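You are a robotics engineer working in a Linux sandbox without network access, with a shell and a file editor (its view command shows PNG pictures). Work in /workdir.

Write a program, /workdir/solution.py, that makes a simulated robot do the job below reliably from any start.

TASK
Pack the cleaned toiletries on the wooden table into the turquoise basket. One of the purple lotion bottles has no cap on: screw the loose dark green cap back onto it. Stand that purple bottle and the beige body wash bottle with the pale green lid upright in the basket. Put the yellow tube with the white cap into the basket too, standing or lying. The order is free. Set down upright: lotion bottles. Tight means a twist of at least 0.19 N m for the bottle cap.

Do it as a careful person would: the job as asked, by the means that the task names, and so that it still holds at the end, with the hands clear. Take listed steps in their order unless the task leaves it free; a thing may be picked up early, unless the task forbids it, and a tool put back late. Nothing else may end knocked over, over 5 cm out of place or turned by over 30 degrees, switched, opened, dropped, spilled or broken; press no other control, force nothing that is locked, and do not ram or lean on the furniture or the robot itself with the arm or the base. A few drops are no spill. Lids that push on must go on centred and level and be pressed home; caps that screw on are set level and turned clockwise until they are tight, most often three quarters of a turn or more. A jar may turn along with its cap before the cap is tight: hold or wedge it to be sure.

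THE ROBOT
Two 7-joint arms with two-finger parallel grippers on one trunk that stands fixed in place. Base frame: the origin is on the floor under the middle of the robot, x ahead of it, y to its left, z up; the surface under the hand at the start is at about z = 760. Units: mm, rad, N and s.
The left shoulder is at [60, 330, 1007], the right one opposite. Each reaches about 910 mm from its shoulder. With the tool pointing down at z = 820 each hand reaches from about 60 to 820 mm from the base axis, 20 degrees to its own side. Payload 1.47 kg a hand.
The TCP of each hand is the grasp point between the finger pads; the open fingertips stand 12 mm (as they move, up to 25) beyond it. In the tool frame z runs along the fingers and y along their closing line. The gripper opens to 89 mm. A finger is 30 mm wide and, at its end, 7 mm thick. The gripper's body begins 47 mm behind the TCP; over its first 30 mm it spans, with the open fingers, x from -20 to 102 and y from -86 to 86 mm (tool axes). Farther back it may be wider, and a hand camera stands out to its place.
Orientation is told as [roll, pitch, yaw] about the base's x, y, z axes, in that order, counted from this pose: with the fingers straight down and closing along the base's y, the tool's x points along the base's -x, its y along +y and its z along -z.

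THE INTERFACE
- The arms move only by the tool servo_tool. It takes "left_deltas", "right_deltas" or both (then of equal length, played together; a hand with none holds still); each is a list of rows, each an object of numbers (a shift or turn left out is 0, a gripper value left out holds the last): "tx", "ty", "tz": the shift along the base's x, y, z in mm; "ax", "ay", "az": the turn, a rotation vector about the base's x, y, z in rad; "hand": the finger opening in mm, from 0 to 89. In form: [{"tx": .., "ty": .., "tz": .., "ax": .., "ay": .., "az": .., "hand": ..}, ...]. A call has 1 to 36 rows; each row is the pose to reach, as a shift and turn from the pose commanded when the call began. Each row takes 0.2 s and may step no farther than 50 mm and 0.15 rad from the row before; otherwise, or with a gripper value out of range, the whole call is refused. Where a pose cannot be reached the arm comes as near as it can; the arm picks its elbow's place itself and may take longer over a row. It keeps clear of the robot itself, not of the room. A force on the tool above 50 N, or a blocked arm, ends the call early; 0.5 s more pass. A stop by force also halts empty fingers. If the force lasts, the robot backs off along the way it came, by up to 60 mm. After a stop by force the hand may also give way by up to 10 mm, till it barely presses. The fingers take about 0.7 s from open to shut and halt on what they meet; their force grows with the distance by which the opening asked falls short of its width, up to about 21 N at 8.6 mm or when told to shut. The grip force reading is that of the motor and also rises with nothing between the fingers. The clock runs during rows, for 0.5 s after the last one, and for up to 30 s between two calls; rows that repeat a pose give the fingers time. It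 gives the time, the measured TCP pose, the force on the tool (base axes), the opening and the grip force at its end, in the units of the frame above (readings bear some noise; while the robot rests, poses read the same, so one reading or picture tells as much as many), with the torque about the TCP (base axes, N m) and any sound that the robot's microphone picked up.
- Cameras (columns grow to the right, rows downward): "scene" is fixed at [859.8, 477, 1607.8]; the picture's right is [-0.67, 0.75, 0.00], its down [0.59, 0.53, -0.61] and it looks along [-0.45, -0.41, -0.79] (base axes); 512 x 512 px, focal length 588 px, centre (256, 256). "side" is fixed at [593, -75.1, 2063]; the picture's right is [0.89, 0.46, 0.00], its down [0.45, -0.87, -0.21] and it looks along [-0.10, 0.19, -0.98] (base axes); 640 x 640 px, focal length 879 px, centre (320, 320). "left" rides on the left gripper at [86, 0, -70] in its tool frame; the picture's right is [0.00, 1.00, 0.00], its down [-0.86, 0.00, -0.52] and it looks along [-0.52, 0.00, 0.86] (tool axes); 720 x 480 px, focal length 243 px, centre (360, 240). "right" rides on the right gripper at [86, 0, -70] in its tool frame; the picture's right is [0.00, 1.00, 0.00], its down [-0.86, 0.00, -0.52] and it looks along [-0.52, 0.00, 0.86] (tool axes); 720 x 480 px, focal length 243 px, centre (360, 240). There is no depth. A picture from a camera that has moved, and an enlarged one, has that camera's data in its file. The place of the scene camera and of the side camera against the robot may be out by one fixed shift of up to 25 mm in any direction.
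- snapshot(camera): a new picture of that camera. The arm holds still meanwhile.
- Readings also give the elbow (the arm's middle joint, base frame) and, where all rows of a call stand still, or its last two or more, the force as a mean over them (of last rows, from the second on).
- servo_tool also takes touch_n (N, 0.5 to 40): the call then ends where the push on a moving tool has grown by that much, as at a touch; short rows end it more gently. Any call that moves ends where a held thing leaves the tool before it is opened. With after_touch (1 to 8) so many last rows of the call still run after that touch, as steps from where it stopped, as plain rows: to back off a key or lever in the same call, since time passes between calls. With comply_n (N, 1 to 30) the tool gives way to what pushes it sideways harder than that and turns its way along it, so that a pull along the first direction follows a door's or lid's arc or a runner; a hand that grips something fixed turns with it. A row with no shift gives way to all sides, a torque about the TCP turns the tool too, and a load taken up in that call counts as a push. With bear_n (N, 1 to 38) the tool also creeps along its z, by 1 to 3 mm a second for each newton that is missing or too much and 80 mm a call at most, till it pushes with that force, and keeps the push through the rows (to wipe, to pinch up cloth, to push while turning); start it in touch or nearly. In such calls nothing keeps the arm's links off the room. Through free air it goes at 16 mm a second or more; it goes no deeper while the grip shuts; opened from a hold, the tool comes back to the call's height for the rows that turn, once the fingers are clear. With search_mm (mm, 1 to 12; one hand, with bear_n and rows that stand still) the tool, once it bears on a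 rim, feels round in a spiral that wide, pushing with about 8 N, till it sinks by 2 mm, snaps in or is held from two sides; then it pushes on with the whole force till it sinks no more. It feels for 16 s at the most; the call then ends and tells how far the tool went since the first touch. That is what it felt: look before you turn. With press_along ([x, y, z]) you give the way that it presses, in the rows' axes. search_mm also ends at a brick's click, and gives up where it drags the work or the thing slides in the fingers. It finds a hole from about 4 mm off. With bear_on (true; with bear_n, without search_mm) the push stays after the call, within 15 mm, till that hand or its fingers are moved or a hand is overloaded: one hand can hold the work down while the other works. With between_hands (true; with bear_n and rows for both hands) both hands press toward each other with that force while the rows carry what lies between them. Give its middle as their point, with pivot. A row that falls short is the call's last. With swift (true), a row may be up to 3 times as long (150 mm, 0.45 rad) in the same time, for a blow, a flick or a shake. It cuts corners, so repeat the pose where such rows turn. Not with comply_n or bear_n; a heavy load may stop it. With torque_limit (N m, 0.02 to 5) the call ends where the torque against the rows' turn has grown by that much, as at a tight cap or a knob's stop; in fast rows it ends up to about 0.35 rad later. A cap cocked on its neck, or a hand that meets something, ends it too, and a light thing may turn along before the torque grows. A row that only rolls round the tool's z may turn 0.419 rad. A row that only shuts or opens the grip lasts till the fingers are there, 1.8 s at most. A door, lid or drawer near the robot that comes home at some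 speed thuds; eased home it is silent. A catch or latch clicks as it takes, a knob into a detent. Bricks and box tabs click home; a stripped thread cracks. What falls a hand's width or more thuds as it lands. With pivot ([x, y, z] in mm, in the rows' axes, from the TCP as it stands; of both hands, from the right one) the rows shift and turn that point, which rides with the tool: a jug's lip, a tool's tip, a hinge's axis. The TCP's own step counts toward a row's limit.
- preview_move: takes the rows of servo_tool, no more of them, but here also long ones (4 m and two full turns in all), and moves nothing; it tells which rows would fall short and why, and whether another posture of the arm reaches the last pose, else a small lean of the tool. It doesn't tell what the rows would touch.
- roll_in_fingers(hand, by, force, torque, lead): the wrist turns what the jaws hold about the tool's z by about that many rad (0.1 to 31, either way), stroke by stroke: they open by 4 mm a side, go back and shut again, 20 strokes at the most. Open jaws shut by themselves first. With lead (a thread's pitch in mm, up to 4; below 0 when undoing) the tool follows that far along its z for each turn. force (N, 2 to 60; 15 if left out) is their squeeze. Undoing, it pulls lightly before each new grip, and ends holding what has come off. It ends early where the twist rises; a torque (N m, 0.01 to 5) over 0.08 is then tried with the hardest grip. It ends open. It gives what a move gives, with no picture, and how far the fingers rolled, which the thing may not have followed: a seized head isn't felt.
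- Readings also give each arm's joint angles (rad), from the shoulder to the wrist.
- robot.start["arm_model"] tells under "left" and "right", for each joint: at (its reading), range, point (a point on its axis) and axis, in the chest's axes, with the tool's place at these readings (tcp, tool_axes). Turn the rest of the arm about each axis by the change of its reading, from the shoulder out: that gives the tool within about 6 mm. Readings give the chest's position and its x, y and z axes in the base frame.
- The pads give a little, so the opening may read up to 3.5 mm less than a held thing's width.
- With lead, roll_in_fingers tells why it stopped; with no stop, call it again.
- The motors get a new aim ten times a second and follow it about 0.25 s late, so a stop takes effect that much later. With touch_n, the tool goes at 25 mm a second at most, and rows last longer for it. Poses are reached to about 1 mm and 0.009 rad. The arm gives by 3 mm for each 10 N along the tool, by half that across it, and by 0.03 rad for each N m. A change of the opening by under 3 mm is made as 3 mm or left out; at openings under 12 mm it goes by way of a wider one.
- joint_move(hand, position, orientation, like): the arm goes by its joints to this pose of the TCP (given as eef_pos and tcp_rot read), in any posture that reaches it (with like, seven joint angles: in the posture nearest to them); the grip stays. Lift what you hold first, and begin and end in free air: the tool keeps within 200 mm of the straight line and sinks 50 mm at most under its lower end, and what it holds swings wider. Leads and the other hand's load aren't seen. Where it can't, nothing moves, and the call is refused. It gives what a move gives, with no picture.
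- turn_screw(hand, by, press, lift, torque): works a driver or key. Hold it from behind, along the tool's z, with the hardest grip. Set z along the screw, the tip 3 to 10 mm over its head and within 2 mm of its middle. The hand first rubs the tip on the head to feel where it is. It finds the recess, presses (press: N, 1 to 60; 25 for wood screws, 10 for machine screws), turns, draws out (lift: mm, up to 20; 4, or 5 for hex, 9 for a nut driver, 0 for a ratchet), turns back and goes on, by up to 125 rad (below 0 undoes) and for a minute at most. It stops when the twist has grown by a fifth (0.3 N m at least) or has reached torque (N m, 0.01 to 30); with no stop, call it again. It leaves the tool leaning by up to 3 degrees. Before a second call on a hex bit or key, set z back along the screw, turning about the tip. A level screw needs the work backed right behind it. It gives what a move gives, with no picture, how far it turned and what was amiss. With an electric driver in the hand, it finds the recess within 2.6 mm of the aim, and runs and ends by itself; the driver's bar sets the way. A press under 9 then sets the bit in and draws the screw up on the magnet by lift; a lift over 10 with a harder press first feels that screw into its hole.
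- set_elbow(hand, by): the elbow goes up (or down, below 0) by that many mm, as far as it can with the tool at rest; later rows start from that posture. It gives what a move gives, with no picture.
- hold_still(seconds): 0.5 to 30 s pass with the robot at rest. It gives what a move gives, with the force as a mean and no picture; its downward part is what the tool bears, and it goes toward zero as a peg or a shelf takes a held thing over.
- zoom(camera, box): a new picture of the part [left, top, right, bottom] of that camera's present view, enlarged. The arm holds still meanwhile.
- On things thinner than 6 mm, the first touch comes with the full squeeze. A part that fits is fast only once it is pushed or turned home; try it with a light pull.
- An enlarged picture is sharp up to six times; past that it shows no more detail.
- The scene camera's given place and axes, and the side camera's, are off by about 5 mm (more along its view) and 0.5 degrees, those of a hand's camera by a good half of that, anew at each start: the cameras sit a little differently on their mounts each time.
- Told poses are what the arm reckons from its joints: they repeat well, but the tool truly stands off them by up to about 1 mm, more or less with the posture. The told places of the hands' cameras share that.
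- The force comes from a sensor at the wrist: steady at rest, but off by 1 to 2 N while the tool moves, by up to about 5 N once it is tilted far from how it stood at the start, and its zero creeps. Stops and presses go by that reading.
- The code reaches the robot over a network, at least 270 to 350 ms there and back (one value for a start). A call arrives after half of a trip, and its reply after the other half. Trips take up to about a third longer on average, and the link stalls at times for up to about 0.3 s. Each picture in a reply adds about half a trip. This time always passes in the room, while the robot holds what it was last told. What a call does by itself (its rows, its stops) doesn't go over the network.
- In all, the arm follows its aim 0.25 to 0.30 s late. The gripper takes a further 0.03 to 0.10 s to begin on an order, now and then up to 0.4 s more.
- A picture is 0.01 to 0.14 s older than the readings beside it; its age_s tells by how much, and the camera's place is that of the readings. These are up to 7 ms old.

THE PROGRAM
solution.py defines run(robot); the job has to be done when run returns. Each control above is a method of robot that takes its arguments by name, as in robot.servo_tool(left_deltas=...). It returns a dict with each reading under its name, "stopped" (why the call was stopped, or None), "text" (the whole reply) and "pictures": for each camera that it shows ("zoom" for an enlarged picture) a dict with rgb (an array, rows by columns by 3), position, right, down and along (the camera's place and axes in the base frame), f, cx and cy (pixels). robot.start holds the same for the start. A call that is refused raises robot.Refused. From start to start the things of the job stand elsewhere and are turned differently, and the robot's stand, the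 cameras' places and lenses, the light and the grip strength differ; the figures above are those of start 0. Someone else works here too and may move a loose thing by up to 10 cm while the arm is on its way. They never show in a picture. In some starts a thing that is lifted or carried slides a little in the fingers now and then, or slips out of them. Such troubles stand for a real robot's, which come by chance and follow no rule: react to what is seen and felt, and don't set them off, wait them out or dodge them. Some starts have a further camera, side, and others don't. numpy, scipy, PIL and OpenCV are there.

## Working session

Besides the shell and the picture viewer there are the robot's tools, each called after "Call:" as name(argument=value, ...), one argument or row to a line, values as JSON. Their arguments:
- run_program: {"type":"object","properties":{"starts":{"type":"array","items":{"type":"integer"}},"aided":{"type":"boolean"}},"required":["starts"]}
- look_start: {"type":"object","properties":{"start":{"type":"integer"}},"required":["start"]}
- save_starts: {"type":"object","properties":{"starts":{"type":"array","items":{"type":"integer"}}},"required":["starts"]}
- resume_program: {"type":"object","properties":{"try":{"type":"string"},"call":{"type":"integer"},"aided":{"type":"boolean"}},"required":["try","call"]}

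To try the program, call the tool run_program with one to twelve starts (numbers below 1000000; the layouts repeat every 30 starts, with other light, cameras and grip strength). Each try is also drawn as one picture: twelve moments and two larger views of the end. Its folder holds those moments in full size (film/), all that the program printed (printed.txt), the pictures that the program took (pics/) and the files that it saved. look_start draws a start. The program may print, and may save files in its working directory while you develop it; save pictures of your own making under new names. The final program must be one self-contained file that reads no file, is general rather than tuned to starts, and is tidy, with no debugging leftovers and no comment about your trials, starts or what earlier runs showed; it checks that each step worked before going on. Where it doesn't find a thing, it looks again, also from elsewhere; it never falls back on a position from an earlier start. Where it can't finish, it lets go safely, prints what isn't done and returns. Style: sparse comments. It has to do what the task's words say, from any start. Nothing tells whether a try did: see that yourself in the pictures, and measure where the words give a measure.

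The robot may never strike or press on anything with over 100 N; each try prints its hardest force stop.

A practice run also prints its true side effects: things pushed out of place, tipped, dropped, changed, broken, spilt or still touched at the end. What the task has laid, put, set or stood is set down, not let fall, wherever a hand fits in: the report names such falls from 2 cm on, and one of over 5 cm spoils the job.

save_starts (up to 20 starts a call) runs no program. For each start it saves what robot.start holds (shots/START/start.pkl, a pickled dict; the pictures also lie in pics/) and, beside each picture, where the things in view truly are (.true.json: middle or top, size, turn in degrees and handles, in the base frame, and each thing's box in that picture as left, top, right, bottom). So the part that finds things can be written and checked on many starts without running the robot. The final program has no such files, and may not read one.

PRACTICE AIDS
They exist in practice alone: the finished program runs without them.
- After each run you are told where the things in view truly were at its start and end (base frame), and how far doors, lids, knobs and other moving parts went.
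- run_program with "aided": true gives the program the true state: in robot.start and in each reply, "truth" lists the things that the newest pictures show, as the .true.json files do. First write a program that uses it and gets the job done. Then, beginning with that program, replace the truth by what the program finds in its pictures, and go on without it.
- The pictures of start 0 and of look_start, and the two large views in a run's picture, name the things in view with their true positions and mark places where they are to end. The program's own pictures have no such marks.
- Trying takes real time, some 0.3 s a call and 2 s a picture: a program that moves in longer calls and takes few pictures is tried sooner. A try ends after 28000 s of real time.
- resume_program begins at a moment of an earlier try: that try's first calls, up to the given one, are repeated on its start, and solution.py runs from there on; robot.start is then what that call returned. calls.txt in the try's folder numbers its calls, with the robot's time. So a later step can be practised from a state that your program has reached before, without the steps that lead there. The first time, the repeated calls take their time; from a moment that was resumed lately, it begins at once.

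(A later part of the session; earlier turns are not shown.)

```bash
cd /workdir && ls && wc -l src/*.py && cat build.sh && cat src/p1_base.py
```

```text
build.sh
dev
pics
runs
shots
solution.py
src
start0
view
  222 src/p1_base.py
  340 src/p2_vision.py
  566 src/p3_plan.py
  723 src/p4_act.py
 1851 total
#!/bin/sh
cd /workdir; python - "$@" <<'P'
import glob,sys
s='\n\n'.join(open(f).read() for f in sorted(glob.glob('src/p*.py')))
open('dev/main.py','w').write(s)
if len(sys.argv)>1: open('solution.py','w').write(s+('' if sys.argv[1]=='final' else '\n\n'+open('dev/hook.py').read()))
P
if [ -n "$2" ]; then sed -i "s/^ONLY = ()/ONLY = '$2'.split(',')/" solution.py; fi
"""Caps the open lotion bottle and packs it, the body wash and the tube into the basket.

Units are mm, rad and N, in the base frame. A thing's place is (x, y, z, yaw). A tool pose is
(x, y, z, heading, tilt): the jaws close level, the camera is on the side of the heading, and
a positive tilt swings the fingers out toward the heading.
"""
import re
from collections import Counter, namedtuple
from contextlib import suppress
from copy import copy
from itertools import product

import cv2
import numpy as np
from scipy import ndimage
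from scipy.spatial.transform import Rotation

TABLE = 760.0
TALLEST = 195.0
HANDS = ('left', 'right')
SIDE = {'left': 1, 'right': -1}
rad = np.radians


# ---------------------------------------------------------------- geometry

def rot_z(angle):
    c, s = np.cos(angle), np.sin(angle)
    o = np.zeros_like(c)
    return np.stack([c, -s, o, s, c, o, o, o, o + 1], -1).reshape(np.shape(angle) + (3, 3))


def rot_y(angle):
    c, s = np.cos(angle), np.sin(angle)
    o = np.zeros_like(c)
    return np.stack([c, o, s, o, o + 1, o, -s, o, c], -1).reshape(np.shape(angle) + (3, 3))


def wrap(angle, period=2 * np.pi):
    return (angle + period / 2) % period - period / 2


def tool_axes(pose):
    return (rot_z(pose[..., 3]) @ rot_y(-pose[..., 4])) * [1, -1, -1]


def from_tool(pose, points):
    return pose[..., None, :3] + points @ np.swapaxes(tool_axes(pose), -1, -2)


def from_place(place, points):
    return place[..., None, :3] + points @ np.swapaxes(rot_z(place[..., 3]), -1, -2)


def raised(pose, by):
    out = np.array(pose, float) + np.zeros(np.shape(by) + (1,))
    out[..., 2] += by
    return out


# ---------------------------------------------------------------- the arms

SHOULDER = {hand: np.array([60.0, 330 * SIDE[hand], 1007]) for hand in HANDS}
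JOINT_SIGN = {'left': np.array([-1, 1, -1, 1, -1, 1, -1]), 'right': np.ones(7)}
JOINT_MIN = np.array([-3.054, -2.024, -3.054, -0.05, -3.054, -1.658, -3.054])
JOINT_MAX = np.array([3.054, 2.059, 3.054, 3.159, 3.054, 3.106, 3.054])
UPPER_ARM = np.array([52.5, 0, 293])
FOREARM = np.array([-77.5, 0, 342.5])
WRIST = np.array([-76, 0, 246.8])
L1, L2 = np.linalg.norm(UPPER_ARM), np.linalg.norm(FOREARM)


def azimuth(hand, pose):
    return np.arctan2(pose[..., 1] - SHOULDER[hand][1], pose[..., 0] - SHOULDER[hand][0])


def twist(hand, pose):
    """How far the wrist is turned from its middle."""
    return wrap(pose[..., 3] - azimuth(hand, pose))


def reach_left(hand, pose):
    """By how many mm the arm could stretch farther at this pose."""
    along = tool_axes(pose)[..., 2]
    offset = SHOULDER[hand] - pose[..., :3] + WRIST[2] * along
    axial = (offset * along).sum(-1)
    across = np.linalg.norm(offset - axial[..., None] * along, axis=-1)
    return L1 + L2 - np.hypot(axial, across + WRIST[0])


def postures(hand, pose):
    """The joint angles that reach a pose, sampled over the last joint."""
    q7 = np.linspace(-3.04, 3.04, 153)
    r6 = (tool_axes(pose) * [-1, -1, 1]) @ rot_z(-q7)
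    wrist = pose[:3] - r6 @ WRIST - SHOULDER[hand]
    span = np.linalg.norm(wrist, axis=-1)
    bend = (span ** 2 - L1 ** 2 - L2 ** 2) / (2 * L1 * L2)
    q7, r6, wrist, span, bend = (v[abs(bend) < 1] for v in (q7, r6, wrist, span, bend))
    q4 = np.arccos(bend) + np.arctan2(UPPER_ARM[0], UPPER_ARM[2]) - np.arctan2(FOREARM[0], FOREARM[2])
    folded = rot_y(q4) @ FOREARM + UPPER_ARM
    lean = np.arctan2(folded[:, 0], folded[:, 2])
    ray = wrist / span[:, None]
    axial = (ray * r6[:, :, 1]).sum(-1)
    across = r6[:, :, 1] - axial[:, None] * ray
    size = np.linalg.norm(across, axis=-1) + 1e-9
    across /= size[:, None]
    swivel = -axial / np.tan(q4 - lean) / size
    found = []
    for side in (1, -1):
        out = swivel[:, None] * across + side * np.sqrt(np.clip(1 - swivel ** 2, 0, 1))[:, None] * np.cross(ray, across)
        r3 = np.stack([out, np.cross(ray, out), ray], -1) @ rot_y(-lean)
        rest = (r3 @ rot_y(q4)).transpose(0, 2, 1) @ r6
        q5 = np.arctan2(-rest[:, 0, 1], rest[:, 1, 1])
        q6 = wrap(np.arctan2(-rest[:, 2, 0], rest[:, 2, 2]) - 0.7) + 0.7
        for flip in (1, -1):
            q1 = np.arctan2(flip * r3[:, 1, 2], flip * r3[:, 0, 2])
            q2 = flip * np.arccos(np.clip(r3[:, 2, 2], -1, 1))
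            q3 = np.arctan2(flip * r3[:, 2, 1], -flip * r3[:, 2, 0])
            q = np.stack([q1, q2, q3, q4, q5, q6, q7], -1)[abs(swivel) < 1] * JOINT_SIGN[hand]
            found.append(q[((q > JOINT_MIN) & (q < JOINT_MAX)).all(-1)])
    return np.concatenate(found)


def easy_posture(hand, pose):
    """The posture with the elbow up and the joints off their limits, or None."""
    q = postures(hand, pose)
    if not len(q):
        return None
    strain = np.clip(0.5 - np.minimum(q - JOINT_MIN, JOINT_MAX - q), 0, 1)
    return q[np.argmin(q[:, 2] ** 2 + 0.4 * q[:, 4] ** 2 + 12 * (strain ** 2).sum(1))]


def is_smooth(hand, path):
    """Whether the arm can follow these poses with no jump of its joints, and no stretch with the wrist bent back."""
    joints = easy_posture(hand, path[0])
    for pose in path[1:]:
        options = postures(hand, pose)
        if joints is None or not len(options):
            return False
        steps = ((options - joints) ** 2).sum(1)
        joints = options[np.argmin(steps + 0.3 * options[:, 2] ** 2)]
        if steps.min() > 2 or (joints[5] < -0.5 and joints[3] < 1.3):
            return False
    return True


def arm_balls(hand, joints):
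    """Balls (x, y, z, radius) that cover the arm from the shoulder to the wrist."""
    q = np.asarray(joints) * JOINT_SIGN[hand]
    r3 = rot_z(q[0]) @ rot_y(q[1]) @ rot_z(q[2])
    r4 = r3 @ rot_y(q[3])
    elbow = SHOULDER[hand] + r3 @ UPPER_ARM
    wrist = elbow + r4 @ FOREARM
    upper = [(*c, 68) for c in np.linspace(SHOULDER[hand], elbow, 6)]
    return np.array(upper + [(*(wrist - back * r4[:, 2]), 58) for back in range(0, 350, 45)])


def fingertip(opening):
    return np.interp(opening, [40, 60, 75, 89], [24.5, 21, 17.3, 12])


def hand_balls(opening):
    """Balls (x, y, z, radius) in the tool frame that cover the gripper and its camera."""
    tip, half = fingertip(opening), opening / 2
    knuckle = [np.interp(opening, [0, 40, 60, 89], v) for v in ([44, 62, 70, 79], [-45, -54, -60, -73])]
    finger = [(x, half + 3.5, tip - back, 3.5) for x in (-12.5, 0, 12.5) for back in (3.5, 14, 25, 36)]
    finger += [(0, half + 7, tip - back, 7.5) for back in (18, 30)]
    finger += [(0, y, z, 10) for y, z in np.linspace([half + 12, tip - 46], knuckle, 4)]
    finger += [(0, knuckle[0] - 14, knuckle[1] - 16, 14), (0, 22, -88, 31), (0, 14, -120, 38), (0, 14, -160, 40)]
    finger += [(x, y, -59, 12) for x in (-12, 12) for y in (13, 40)]
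    finger += [(-47, 10, z, 13) for z in (-94, -111)]
    middle = [(94, 0, -84, 23), (65, 0, -107, 14), (0, 0, -210, 48), (0, 0, -255, 52)]
    return np.array(finger + [(x, -y, z, r) for x, y, z, r in finger] + middle)


def hand_at(pose, opening):
    balls = hand_balls(opening)
    return from_tool(pose, balls[:, :3]), balls[:, 3]


# ---------------------------------------------------------------- the things

def solid(squareness, rings):
    """Surface points of a solid given by rings of (height, half length, half width)."""
    t = np.linspace(0, 2 * np.pi, 24, endpoint=False)
    unit = np.stack([np.cos(t), np.sin(t)], -1)
    unit = np.sign(unit) * abs(unit) ** (2 / squareness)
    return np.concatenate([np.c_[unit * (a, b), np.full(len(t), z)] for z, a, b in rings])


def laid(points, middle, height, slope=0.0):
    """The points of a standing solid, laid on its flat side with its top toward +x."""
    return (points[:, [2, 0, 1]] - [middle, 0, 0]) @ rot_y(-slope).T + [0, 0, height]


# parts: (colour, points), drawn in this order; posts: (x, half length, half width, corner, top)
Shape = namedtuple('Shape', 'parts posts period')
FLASK = solid(3.2, [(0, 29.5, 18.5), (131, 30.5, 19), (138, 27, 18.5), (144, 14, 13)])
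NECK = solid(2, [(144, 12, 12), (160, 12, 12)])
CAP = solid(2, [(0, 16, 16), (30, 16, 16)])
WASH = solid(2.4, [(0, 31, 16.5), (25, 35.5, 19.5), (55, 37, 19.5), (85, 35.5, 18.5), (115, 31, 18)])
LID = solid(2.4, [(115, 31, 18), (144, 23.5, 15.5)])
TUBE = solid(2, [(0, 7, 2), (8, 15, 7), (20, 19, 10), (50, 21, 14), (90, 20.5, 17), (113.5, 18.5, 17.5)])
TUBE_CAP = solid(2, [(113.5, 18, 18), (135.5, 18, 18)])
SHAPES = {
    'basket': Shape([('turquoise', solid(8, [(0, 107, 68), (72, 131, 92), (79, 131, 92)]))], [], np.pi),
    'open': Shape([('purple', FLASK), ('purple', NECK)], [(0, 30.5, 19, 9, 142), (0, 12, 12, 12, 160)], np.pi),
    'capped': Shape([('purple', FLASK), ('green', CAP + [0, 0, 145])],
                    [(0, 30.5, 19, 9, 142), (0, 16, 16, 16, 175)], np.pi),
    'cap': Shape([('green', CAP)], [(0, 16, 16, 16, 30)], 0),
    'wash': Shape([('beige', WASH), ('green', LID)], [(0, 37.7, 20, 18, 115), (0, 29, 17.5, 16, 144)], np.pi),
    'tube': Shape([('yellow', laid(TUBE, 62.5, 14, rad(5))), ('white', laid(TUBE_CAP, 62.5, 14, rad(5)))],
                  [(-6, 56.5, 21, 19, 24), (25, 48, 20, 6, 38)], 2 * np.pi),
}
AXIS_LYING = 19.0
for stood, middle, half in (('open', 80, 31), ('capped', 88, 31), ('wash', 72, 38)):
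    SHAPES[stood + ' lying'] = Shape(
        [(colour, laid(points, middle, AXIS_LYING)) for colour, points in SHAPES[stood].parts],
        [(0, middle, half, 12, 40)], 2 * np.pi)
SHAPES['cap lying'] = Shape([('green', laid(CAP, 15, 16))], [(0, 15, 16, 1, 32)], 2 * np.pi)
SHAPES['cap upturned'] = SHAPES['cap']
RIM, BASKET_FLOOR = 80.0, 4.0
```

```bash
cd /workdir && cat src/p3_plan.py
```

```text
# ---------------------------------------------------------------- planning

Thing = namedtuple('Thing', 'kind place')
# take, hold: the tool pose in the frame of the thing as it is found and as it is put down; firm: fit for lifting
Grasp = namedtuple('Grasp', 'take hold width opening firm cost')
Pick = namedtuple('Pick', 'hand grasp pose column cost')
Plan = namedtuple('Plan', 'pick place path retreat cost')
RELEASE = 11.0
# by how much a thing may slide down in the fingers without the opening telling
SAG = {'open': 40.0, 'capped': 40.0, 'wash': 40.0, 'tube': 20.0, 'cap': 16.0}
HOLDER, CAPPER = HANDS
HOLD_HEIGHT, HOLD_OPENING = 102.0, 68.0
TOE, GYRATION = 7.0, 45.0


def points_of(kind):
    return np.concatenate([points for _, points in SHAPES[kind].parts])


def hull_of(kind):
    return points_of(kind)[::2]


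def combined(a, b):
    return np.hypot(np.maximum(a, 0), np.maximum(b, 0)) + np.minimum(np.maximum(a, b), 0)


def box_gap(x, y, a, b, corner):
    return combined(abs(x) - a + corner, abs(y) - b + corner) - corner


def thing_gap(kind, place, points):
    """The points' distance from a thing, taken as solid down to the table."""
    x, y, z = np.moveaxis(((points - place[..., None, :3]) @ rot_z(place[..., 3])).astype(np.float32), -1, 0)
    if kind == 'basket':
        outside = box_gap(x, y, 131, 92, 28)
        wall = 12 + 0.2 * np.clip(RIM - z, 0, RIM)
        return combined(np.maximum(outside, -wall - outside), z - RIM)
    return np.min([combined(box_gap(x - at, y, a, b, corner), z - top)
                   for at, a, b, corner, top in SHAPES[kind].posts], 0)


def in_batches(function, rows):
    """The function of all rows, taken a few at a time to spare memory."""
    return np.concatenate([function(batch) for batch in np.array_split(rows, len(rows) // 48 + 1)])


def pose_at(place, local):
    shift = (rot_z(place[..., 3]) @ local[..., :3, None])[..., 0]
    heading = place[..., 3:] + local[..., 3:4]
    return np.concatenate([place[..., :3] + shift, heading, local[..., 4:] + 0 * heading], -1)


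def place_under(pose, local):
    yaw = pose[3] - local[3]
    return np.r_[pose[:3] - rot_z(yaw) @ local[:3], yaw]


def local_pose(place, pose):
    return np.r_[(pose[:3] - place[:3]) @ rot_z(place[3]), pose[3] - place[3], pose[4]]


def load_points(kind, grasp):
    return (hull_of(kind) - grasp.hold[:3]) @ tool_axes(grasp.hold)


def penalty(value, least, plenty):
    return np.where(value < least, np.inf, 8 * (np.maximum(plenty - value, 0) / (plenty - least)) ** 2)


def seated(kind, along, heading, tilt, opening, lowest=0.0):
    """The lowest pose at which the open hand sits over this part of a thing without touching it."""
    back = 8 * np.sin(tilt)
    pose = np.array([along - back * np.cos(heading), -back * np.sin(heading), 0, heading, tilt])
    centres, radii = hand_at(pose, 40)
    pose[2] = max(lowest, (np.where(radii < 8, 3.5, 12) + radii - centres[:, 2]).max())
    centres, radii = hand_at(raised(pose, np.arange(0, 80.0)), opening)
    palm = hand_balls(opening)[:, 2] < -40
    clear = (thing_gap(kind, np.zeros(4), centres) - radii)[:, palm].min(1) > 9
    return raised(pose, np.append(clear, True).argmax())


def quarter_turns():
    """Pairs of tool poses for one grip on the cap: as it lies, and as it stands on the end that was toward -x."""
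    for heading, sense, slant in ((0, 1, rad(35)), (np.pi, -1, rad(55))):
        lying, standing = tip_depth(slant) + 3.5, tip_depth(np.pi / 2 - slant) + 3.5
        yield (np.array([standing - 15, 0, lying, heading, -sense * slant]),
               np.array([16 - lying, 0, standing, heading, sense * (np.pi / 2 - slant)]))


def grasps_of(kind):
    found = []
    if kind == 'cap':
        for heading, opening in product(rad(np.arange(0, 360, 30)), (58, 46)):
            pose = np.array([0, 0, 32, heading, 0])
            found.append(Grasp(pose, pose, 32, opening, True, 2 * (opening < 50)))
    elif kind == 'cap lying':
        found = [Grasp(lying, standing, 32, 58, True, 0) for lying, standing in quarter_turns()]
    elif kind == 'cap upturned':
        found = [Grasp(pose_at(turn, standing), lying, 32, 58, True, 0) for lying, standing in quarter_turns()
                 for turn in spread(0, 0, rad(np.arange(0, 360, 30)), 0)]
    elif kind != upright(kind):
        _, middle, half = SHAPES[kind].posts[0][:3]
        for (heading, sense), tilt, along in product(((0, 1), (np.pi, -1)), rad([-15, 0, 15, 30, 45, 60]), (0, 20, 40)):
            take = seated(kind, along, heading, -sense * tilt, 89)
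            hold = np.array([AXIS_LYING - take[2], 0, middle + take[0], heading, sense * (np.pi / 2 - tilt)])
            cost = 6 * (tilt - 0.7) ** 2 + abs(along - 20) / 20
            found.append(Grasp(take, hold, 2 * half - 2, min(2 * half + 20, 89), True, cost))
    elif kind == 'tube':
        for heading, tilt in product((0, np.pi), rad(np.arange(-60, 61, 12))):
            for (along, cost), opening in product(((14, 0), (-2, 1), (30, 2), (-16, 3)), (66, 54)):
                pose = seated(kind, along, heading, tilt, opening)
                found.append(Grasp(pose, pose, 42, opening, True, cost + 2 * (opening < 60) + 2 * tilt ** 2))
        for (along, width), heading, tilt, skew in product(((-22, 41), (45, 36)), (0, np.pi), range(-60, 61, 12),
                                                           (0, -0.17, 0.17)):
            pose = seated(kind, along, heading + skew, rad(tilt), 70)
            found.append(Grasp(pose, pose, width, 58 + 45 * abs(skew), False, 10 + 12 * abs(skew)))
        for tail, tilt in product((-18, -22, -26, -29, -32), (48, 56, 63)):
            pose = seated(kind, tail - tilt / 5.3, 0, rad(tilt), 58)
            found.append(Grasp(pose, pose, 40, 58, False, 10 + (tail + 18) ** 2 / 15))
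    else:
        sides = [(0, 39, 0), (np.pi, 39, 0)] + [(turn, 61, 4) for turn in rad([90, 270]) if kind != 'wash']
        for (heading, width, cost), tilt, spare in product(sides, rad(np.arange(-45, 46, 15)), (26, 14)):
            pose = seated(kind, 0, heading, tilt, width + spare, 100)
            cost += 2 * (spare < 20) + 2 * tilt ** 2 + max(pose[2] - 110, 0) / 6
            found.append(Grasp(pose, pose, width, width + spare, True, cost))
    highest = max(points_of(kind)[:, 2].max() - 45, 6 if kind == 'tube' else 10)
    return [grasp for grasp in found if grasp.take[2] - tip_depth(grasp.take[4]) <= highest]


def tip_depth(tilt):
    """How far the lowest corner of the shut fingers lies under the TCP."""
    return 24.5 * np.cos(tilt) + 15 * abs(np.sin(tilt))


def pushed(kind, place, foot, ways):
    """The places that a lying thing passes as the fingertips, a row of discs, go along each way."""
    places, passed = np.tile(place, (len(ways), 1)), []
    for share in np.linspace(0, 1, 31)[1:]:
        at = foot[thing_gap(kind, places, foot + share * ways[:, None]).argmin(1)] + share * ways
        gap, along_x, along_y = thing_gap(kind, places, at[:, None] + [[0, 0, 0], [1, 0, 0], [0, 1, 0]]).T
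        normal = np.arctan2(gap - along_y, gap - along_x)
        force = normal + np.clip(wrap(np.arctan2(ways[:, 1], ways[:, 0]) - normal), -0.45, 0.45)
        x, y, _ = (at - places[:, :3]).T / GYRATION
        lever = x * np.sin(force) - y * np.cos(force)
        give = np.maximum(TOE - gap, 0) / (1 + lever ** 2)
        places = places + (give * [np.cos(force), np.sin(force), 0 * give, lever / GYRATION]).T
        passed.append(places)
    return np.stack(passed[9::10], 1)


def height_needed(pose, opening):
    centres, radii = hand_at(pose, opening)
    return TABLE + TALLEST + 70 - (centres[:, 2] - radii).min()


def way_up(hand, pose, opening):
    """Poses from this one up to free air, drawn in where the arm is too short to go straight up."""
    height = max(height_needed(pose, opening), 20)
    inward = -np.r_[np.cos(azimuth(hand, pose)), np.sin(azimuth(hand, pose)), 0, 0, 0]
    options = (raised(pose, np.linspace(0, height, int(height / 12) + 2))[:, None]
               + np.arange(0, 240, 3)[:, None] * inward)
    fits = reach_left(hand, options) >= min(reach_left(hand, pose), 18) - 0.01
    return options[np.arange(len(options)), fits.argmax(1)]


def swept(plan, kind):
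    """Balls that cover what the arm and its load pass through in a plan."""
    hand, grasp, pose = plan.pick[:3]
    balls = [arm_balls(hand, easy_posture(hand, pose))]
    for at in (pose, *plan.path[::4], plan.path[-1]):
        load = from_tool(at, load_points(kind, grasp)[::5])
        balls += [np.column_stack(hand_at(at, grasp.opening))[::2], np.c_[load, np.full(len(load), 6)]]
    balls = np.concatenate(balls)
    balls = balls[balls[:, 2] - balls[:, 3] < TABLE + TALLEST]
    return balls[:, :3], balls[:, 3]


def shift_between(old, new):
    """How far a thing has moved, with its turn counted at about half its length."""
    shape = SHAPES[old.kind]
    turn = wrap(new.place[3] - old.place[3], shape.period) if shape.period else 0
    return np.hypot(*(new.place - old.place)[:2]) + abs(turn) * shape.parts[0][1][:, 0].max() / 2


def spread(xs, ys, yaws, z):
    return np.stack(np.meshgrid(xs, ys, z, yaws, indexing='ij'), -1).reshape(-1, 4).astype(float)


class Scene:
    """Where everything is, and the motions that keep clear of it."""

    def __init__(self):
        self.things = {}
        self.table = self.edge = self.clutter = self.heights = None
        self.least = 6.0
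        self.busy_arm = ()
        self.grasps = {}
        self.missed = {hand: [] for hand in HANDS}  # poses that the hand set out for and did not reach

    def set_room(self, table, heights):
        self.table, self.heights = table, heights
        self.edge = ndimage.distance_transform_edt(table) * CELL
        layers = [(top, CELL * np.where(heights < top, ndimage.distance_transform_edt(heights < top) - 1,
                                        -ndimage.distance_transform_edt(heights >= top)))
                  for top in np.unique(heights[heights > 0])]
        self.clutter = np.array([np.min([np.full(table.shape, 300)]
                                        + [combined(flat, z - top) for top, flat in layers], 0)
                                 for z in range(0, 300, 6)], np.float32)

    def gap(self, points, radii=0.0, without=()):
        """The least distance of each set of balls from everything on the table."""
        level = np.clip((points[..., 2] - TABLE) // 6, 0, len(self.clutter) - 1).astype(int)
        gaps = self.clutter[(level, *cells(points))]
        for name, thing in self.things.items():
            if name not in without:
                gaps = np.minimum(gaps, thing_gap(thing.kind, thing.place, points))
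        for ball in self.busy_arm:
            gaps = np.minimum(gaps, np.linalg.norm(points - ball[:3], axis=-1) - ball[3])
        return (gaps - radii).min(-1)

    def arm_gap(self, hand, pose, without):
        joints = easy_posture(hand, pose)
        if joints is None:
            return -np.inf
        balls = arm_balls(hand, joints)[3:]
        return min(self.gap(balls[:, :3], balls[:, 3], without), (balls[:, 2] - balls[:, 3]).min() - TABLE)

    def grasps_of(self, kind):
        if kind not in self.grasps:
            self.grasps[kind] = grasps_of(kind)
        return self.grasps[kind]

    def over_basket(self, places):
        if 'basket' not in self.things:
            return False
        basket = self.things['basket'].place
        x, y, _ = ((places[..., :3] - basket[:3]) @ rot_z(basket[3])).T
        return box_gap(x, y, 112, 73, 10) < 0

    def standing(self, name, place):
        return np.r_[place[:2], TABLE + BASKET_FLOOR * (name != 'basket' and self.over_basket(place)), place[3]]

    def is_free(self, name, place):
        outline = from_place(place, hull_of(upright(self.things[name].kind)))
        return self.gap(outline, 0, (name,)) > 2 and self.edge[cells(outline)].min() > 10

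    def setbacks(self, hand, poses):
        """How often the hand has failed to get to about these poses."""
        return sum((np.hypot(*(poses - pose)[..., :2].T) < 60) & (abs(wrap(poses - pose)[..., 3:]) < [0.4, 0.1]).all(-1)
                   for pose in self.missed[hand])

    def hand_cost(self, hand, poses, openings, without, most_twist=2.6):
        """How awkward or tight these poses are; infinite where the hand cannot be."""
        turned = abs(twist(hand, poses))
        cost = (penalty(reach_left(hand, poses), self.least / 2 - 0.5, 45) + 12 * self.setbacks(hand, poses)
                + np.where(turned > most_twist, np.inf, 0.35 * turned ** 2))
        some = np.isfinite(cost)
        if some.any():
            gaps = np.min([self.gap(*hand_at(poses[some], opening), without) for opening in openings], 0)
            cost[some] += penalty(gaps, self.least, self.least + 12)
        return cost

    def column(self, hand, pose, opening, without):
        """The way from a pose up to free air, or None if it is not clear."""
        way = way_up(hand, pose, opening)
        if reach_left(hand, way).min() < 0 or self.gap(*hand_at(way, opening), without).min() < min(self.least, 3):
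            return None
        return way if min(self.arm_gap(hand, way[k], without) for k in (0, len(way) // 2, -1)) > self.least else None

    def carry(self, hand, start, end, kind, grasp, without):
        """The lowest way that takes a held thing from start to end, or None."""
        load = load_points(kind, grasp)
        turn = twist(hand, end) - twist(hand, start)
        length = np.hypot(*(end - start)[:2]) + 100 * abs(turn) + 150 * abs(end[4] - start[4])
        t = np.linspace(0, 1, int(length / 12) + 2)
        way = start + t[:, None] * (end - start)
        way[:, 3] = azimuth(hand, way) + twist(hand, start) + t * turn
        way[:, 3] += start[3] - way[0, 3]

        def room(poses):
            held = from_tool(poses, load)
            gaps = np.minimum(self.gap(held, 0, without), self.gap(*hand_at(poses, grasp.width), without))
            return gaps, held[..., 2].min(-1) - TABLE

        ends = room(way[[0, -1]])[0] - 1
        needed = np.minimum(np.minimum(ends[0] + 0.1 * t * length, ends[1] + 0.1 * (1 - t) * length), self.least + 12)
        lifts = np.arange(20.0, 250, 14)
        gaps, above = room(raised(way[:, None], lifts))
        clear = (gaps >= needed[:, None]) & (above >= 11)
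        if not clear.any(1).all():
            return None
        lift = ndimage.maximum_filter1d(lifts[clear.argmax(1)], 5, mode='nearest')
        lift = np.minimum(np.maximum.accumulate(lift), np.maximum.accumulate(lift[::-1])[::-1])
        for share in (1, 0.5) if self.least > 5 else (1, 0.5, 0):
            path = raised(way, lift + share * SAG[kind] * np.where(lift > lifts[0], 1, 0.3))
            if reach_left(hand, path).min() >= 3:
                clear = min(self.arm_gap(hand, pose, without) for pose in path[::4]) >= self.least
                return path if clear and (self.least < 5 or is_smooth(hand, path)) else None
        return None
< truncated lines 301-317 >
...lace(column=column))
                    kept.add(key)
                    count += 1
                    if count == most:
                        break
        return found

    def put_cost(self, name, hand, grasp, places, without=()):
        return self.hand_cost(hand, pose_at(places, grasp.hold), (grasp.width + RELEASE,), (name, *without))

    def transfer(self, name, picks, places, costs, without=(), tries=60):
        """The best pick and place, with the way between them, or None."""
        if not len(picks) or not len(places):
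            return None
        kind, without = upright(self.things[name].kind), (name, *without)
        total = np.array([pick.cost + costs + self.put_cost(name, pick.hand, pick.grasp, places, without)
                          + 0.4 * abs(twist(pick.hand, pose_at(places, pick.grasp.hold)) - twist(pick.hand, pick.pose))
                          for pick in picks])
        for _ in range(tries):
            i, j = np.unravel_index(total.argmin(), total.shape)
            if not np.isfinite(total[i, j]):
                break
            pick, end = picks[i], pose_at(places[j], picks[i].grasp.hold)
            path = self.carry(pick.hand, pick.pose, end, kind, pick.grasp, without)
            retreat = None if path is None else self.column(pick.hand, end, pick.grasp.width + RELEASE, without)
            if retreat is not None:
                return Plan(pick, places[j], path, retreat, total[i, j])
            near = np.hypot(*(places - places[j])[:, :2].T) < 25
            total[i, near & (abs(wrap(places[:, 3] - places[j, 3])) < 0.6)] = np.inf
            total[i] += 0.4
        return None

    def pulls(self, name, without):
        """Ways to draw a lying thing along by one end: pick, shift of the hand, places passed."""
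        place = self.things[name].place
        for pick in self.picks(name, without, firm=False, most=6):
            for turn, length in product(rad([-30, 0, 30]), (40, 80, 130)):
                way = rot_z(place[3] + turn)[:, 0] * length * np.sign(pick.grasp.take[0])
                yield pick, way, place + np.outer([1 / 3, 2 / 3, 1], np.r_[way, 0])

    def pushes(self, name, without):
        """Ways to push a lying thing with the shut fingertips: pick, shift of the hand, places passed."""
        kind, place = self.things[name]
        toes = from_place(place, spread(np.arange(-110, 111, 5), np.arange(-60, 61, 5), 0, 8)[:, :3])
        toes = toes[abs(thing_gap(kind, place, toes) - TOE - 8) < 2.5]
        headings, tilts = np.array(list(product(rad(np.arange(0, 360, 15)), rad([0, 25, 40, 50, 60])))).T
        ahead = np.interp(tilts, rad([25, 60]), [7, 12])
        turned = np.c_[-ahead * np.cos(headings), -ahead * np.sin(headings), tip_depth(tilts) - 4.5, headings, tilts]
        ways = np.array([rot_z(turn)[:, 0] * length
                         for turn in rad(np.arange(0, 360, 22.5)) for length in (32, 46, 65, 90)])
        for hand, toe in product(HANDS, toes):
            poses = turned + np.r_[toe, 0, 0]
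            centres, radii = hand_at(poses, 0)
            costs = self.hand_cost(hand, poses, (0,), (name, *without), 1.7) / 2
            costs[(thing_gap(kind, place, centres) - radii).min(1) < 4] = np.inf
            if np.isfinite(costs.min()):
                pose = poses[costs.argmin()]
                pick = Pick(hand, Grasp(*[local_pose(place, pose)] * 2, 0, 0, False, 0), pose, None, 12 + costs.min())
                foot = toe - np.outer(np.arange(0, 21, 4), rot_z(pose[3])[:, 0])
                outward = np.r_[(toe - SHOULDER[hand])[:2], 0]
                safe = ways[(ways @ outward < 0) | (np.linalg.norm(outward) < 760)]
                for way, passed in zip(safe, pushed(kind, place, foot, safe)):
                    if shift_between(Thing(kind, place), Thing(kind, passed[-1])) > 0.45 * np.linalg.norm(way):
                        yield pick, way, passed

    def slide(self, name, without=()):
        """The best way to pull or push a lying thing to where it is easier to take, or None."""
        kind, place = self.things[name]
        options = [*self.pulls(name, without), *self.pushes(name, without)] if points_of(kind)[:, 2].max() < 50 else []
        if not options:
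            return None
        without, (picks, ways, passed) = (name, *without), zip(*options)
        paths = np.array([pick.pose + np.outer([1 / 3, 2 / 3, 1], np.r_[way, 0, 0]) for pick, way in zip(picks, ways)])
        passed, hull = np.array(passed), hull_of(kind)[::2]
        ends, gaps = passed[:, -1], in_batches(lambda batch: self.gap(from_place(batch, hull), 0, without), passed)
        span = np.min([np.hypot(*(ends[:, :3] - SHOULDER[hand])[:, :2].T) for hand in HANDS], 0)
        costs = np.array([pick.cost / 4 for pick in picks]) + abs(span - 620) / 25 - np.minimum(gaps[:, -1], 40) / 6
        costs[gaps.min(1) < min(self.gap(from_place(place, hull), 0, without) + 2 * self.least - 15, 4)] = np.inf
        costs[(self.edge[cells(ends)] < 70) & ~self.over_basket(place)] = np.inf
        clear = []
        for k in np.argsort(costs)[:np.isfinite(costs).sum()]:
            if (len(clear) < 120
                    and np.isfinite(self.hand_cost(picks[k].hand, paths[k], (picks[k].grasp.opening,), without)).all()):
                clear.append(k)
        ease = np.min([grasp.cost + self.hand_cost(hand, pose_at(ends[clear], grasp.take), (grasp.opening,), without)
                       for hand in HANDS for grasp in self.grasps_of(kind)], 0)
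        for cost, k in sorted(zip(costs[clear] + ease, clear))[:np.isfinite(ease).sum()]:
            plan = self.slide_plan(picks[k], paths[k], ends[k], cost, without)
            if plan:
                return plan
        return None

    def slide_plan(self, pick, path, place, cost, without):
        hand, grasp, pose = pick[:3]
        column = self.column(hand, pose, grasp.opening, without if grasp.width else without[1:])
        retreat = self.column(hand, path[-1], grasp.opening, without)
        if column is None or retreat is None:
            return None
        return Plan(pick._replace(column=column), place, path, retreat, cost)

    def basket_shifts(self, name):
        """Plans to draw the basket a little away from a thing, with the shut fingers on its inner wall."""
        basket, hull = self.things['basket'].place, hull_of('basket')
        spots = from_place(basket, np.array([(90 * x, 52 * y, 52.0)
                                             for x, y in product((-1, 0, 1), repeat=2) if x or y]))
        headings, tilts = np.array(list(product(rad(np.arange(0, 360, 30)), rad([0, 20])))).T
        for spot in sorted(spots, key=lambda spot: -np.linalg.norm(spot - self.things[name].place[:3]))[:5]:
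            way = np.r_[(spot - basket[:3])[:2], 0, 0] / np.hypot(*(spot - basket[:3])[:2])
            poses = np.c_[np.tile(spot + [0, 0, 24], (len(tilts), 1)), headings, tilts]
            costs = [self.hand_cost(hand, poses, (0,), ()) for hand in HANDS]
            side, k = np.unravel_index(np.argmin(costs), np.shape(costs))
            room = self.gap(from_place(basket + 45 * way, hull), 0, ('basket', *self.contents()))
            if np.isfinite(costs[side][k]) and room > 5:
                grasp = Grasp(*[local_pose(basket, poses[k])] * 2, 0, 0, False, 0)
                pick, path = Pick(HANDS[side], grasp, poses[k], None, 0.0), poses[k] + np.outer([24, 48], np.r_[way, 0])
                plan = self.slide_plan(pick, path, basket + 34 * way, 0.0, ('basket',))
                if plan:
                    yield plan

    def changed(self, name, place):
        """A copy of the scene with this thing at another place."""
        scene = copy(self)
        scene.things = dict(self.things)
        scene.update(name, self.things[name]._replace(place=place))
        return scene

    def update(self, name, new):
        """Notes a thing's new place; what is in the basket goes along with it."""
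        if name == 'basket' and name in self.things:
            old = self.things[name].place
            turn = wrap(new.place[3] - old[3], np.pi)
            for inner, (kind, place) in self.contents().items():
                position = new.place[:3] + rot_z(turn) @ (place - old)[:3]
                self.things[inner] = Thing(kind, np.r_[position, place[3] + turn])
        self.things[name] = new

    def contents(self):
        return {name: thing for name, thing in self.things.items()
                if name != 'basket' and self.over_basket(thing.place)}

    def floor_places(self, kind, step, turn, without):
        """Places on the basket's floor, and how clear each is of the walls and of what is packed."""
        basket = self.things['basket'].place
        local = spread(np.arange(-84, 85, step), np.arange(-48, 49, step),
                       np.arange(0, SHAPES[kind].period - 0.01, rad(turn)), BASKET_FLOOR)
        places = np.c_[from_place(basket, local[:, :3]), local[:, 3] + basket[3]]
        hull = hull_of(kind)
        gaps = in_batches(lambda batch: self.gap(from_place(batch, hull), 0, without), places)
        return places[gaps >= self.least - 1], gaps[gaps >= self.least - 1]

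    def basket_places(self, name, later):
        """Places in the basket that leave room for so many more bottles, and their costs."""
        kind = upright(self.things[name].kind)
        places, gaps = self.floor_places(kind, 6, 15, (name,))
        costs = penalty(gaps, self.least - 1, 18)
        if later and len(places):
            slots, slot_gaps = self.floor_places('wash', 12, 30, (name,))
            reachable = np.max([reach_left(hand, raised(pose_at(slots, grasp.hold), 100)) for hand in HANDS
                                for grasp in self.grasps_of('wash')[::2] if abs(grasp.hold[4]) < 0.6], 0)
            slots, slot_gaps = slots[reachable > 10], slot_gaps[reachable > 10]
            outlines = from_place(slots, hull_of('wash')[24:36]) * [1, 1, 0] + [0, 0, TABLE]
            beside, apart = (in_batches(lambda batch: thing_gap(k, batch[:, None], outlines).min(-1), at)
                             for k, at in ((kind, places), ('wash', slots)))
            room = np.zeros(len(places))
            for margin in range(2, 21, 2):
                free = ((beside >= margin) & (slot_gaps >= margin)).astype(np.float32)
                if later > 1:
                    free = free * (free @ (apart >= margin + 8).astype(np.float32))
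                room[free.any(1)] = margin
            costs = costs + 1.5 * penalty(room, self.least - 1, 20)
        return places[np.isfinite(costs)], costs[np.isfinite(costs)]

    def table_places(self, name, without=()):
        """Open places on the table, and their costs."""
        thing = self.things[name]
        kind = upright(thing.kind)
        yaws = thing.place[3] + np.arange(0, (SHAPES[kind].period or 2 * np.pi) - 0.01, rad(22.5))
        places = spread(np.arange(330, 860, 30), np.arange(-330, 331, 30), yaws, TABLE)
        outlines = from_place(places, hull_of(kind)[::3])
        costs = (penalty(self.gap(outlines, 0, (name, *without)), 14, 50) / 2
                 + np.where(self.over_basket(places), np.inf, 0)
                 + penalty(self.edge[cells(outlines)].min(1), 30, 70)
                 + 0.012 * np.hypot(*(places - thing.place)[:, :2].T))
        return places[np.isfinite(costs)], costs[np.isfinite(costs)]

    def packing_cost(self, name, places, later, without=()):
        """How hard it is to pack the thing from each of these places."""
        targets, target_costs = self.basket_places(name, later)
        options = [((target_costs + self.put_cost(name, hand, grasp, targets, without)).min(initial=np.inf)
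                    + grasp.cost, hand, grasp)
                   for hand in HANDS for grasp in self.grasps_of(upright(self.things[name].kind))
                   if grasp.firm and grasp.opening > grasp.width + 20]
        best = np.full(len(places), np.inf)
        for cost, hand, grasp in sorted(options, key=lambda option: option[0])[:10]:
            poses = pose_at(places, grasp.take)
            lifted = penalty(reach_left(hand, raised(poses, 60)), 3, 30)
            best = np.minimum(best, cost + lifted + self.hand_cost(hand, poses, (grasp.opening,), (name, *without)))
        return best

    def holding(self, places, without=()):
        """The side grips that steady a bottle and leave the cap free for the other hand: their poses and costs."""
        found, without = [], ('bottle', *without)
        for heading in (0, np.pi):
            poses = pose_at(places, np.array([8 * np.cos(heading), 0, HOLD_HEIGHT, heading, rad(-70)]))
            aside = abs(wrap(twist(HOLDER, poses) - np.pi))
            cost = (self.hand_cost(HOLDER, poses, (HOLD_OPENING,), without, np.pi)
                    + np.where(aside > 0.9, np.inf, 2 * aside ** 2))
            axis = poses[:, None, :3] - np.arange(0, 421, 60)[:, None] * tool_axes(poses)[:, None, :, 2] * [1, 1, 0.7]
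            cost += penalty(self.gap(axis[:, 3:], 85, without), 0, 25)
            cost += penalty(np.hypot(*(poses[:, :3] - SHOULDER[HOLDER])[:, :2].T), 520, 620)
            if 'cap' in self.things and 'cap' not in without:
                cost += penalty(np.hypot(*(axis - self.things['cap'].place[:3])[..., :2].T).min(0), 125, 180)
            found.append((poses, cost))
        return found

    def hold(self, place):
        """The best side grip on the bottle at this place, or None."""
        for poses, (cost,) in sorted(self.holding(place[None]), key=lambda option: option[1][0]):
            column = self.column(HOLDER, poses[0], HOLD_OPENING, ('bottle',)) if np.isfinite(cost) else None
            if column is not None:
                local = local_pose(place, poses[0])
                return Pick(HOLDER, Grasp(local, local, 38, HOLD_OPENING, True, 0), poses[0], column, cost)
        return None

    def stations(self, without=()):
        """Places on the table for capping the bottle, and their costs."""
        places, costs = self.table_places('bottle', without)
        costs = costs + 2 * self.capping_cost(places, without)
        best = [k for k in np.argsort(costs)[:40] if np.isfinite(costs[k]) and (without or self.hold(places[k]))]
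        return places[best], costs[best]

    def capping_cost(self, places, without=()):
        """How hard it is to hold the bottle at these places and to screw its cap on."""
        above = pose_at(places, np.array([0, 0, 250, 0, 0]))
        sweep = self.gap(above[:, None, :3], 100, ('bottle', 'cap', *without))
        holding = np.min([cost for _, cost in self.holding(places, without)], 0)
        return (holding + penalty(reach_left(CAPPER, above), 12, 70) + penalty(sweep, 0, 20)
                + penalty(places[:, 1], -230, -100))


def other(hand):
    return HANDS[hand == 'left']


def nearer(place):
    return min(HANDS, key=lambda hand: np.linalg.norm(place[:3] - SHOULDER[hand]))


def upright(kind):
    return kind.split()[0]
```

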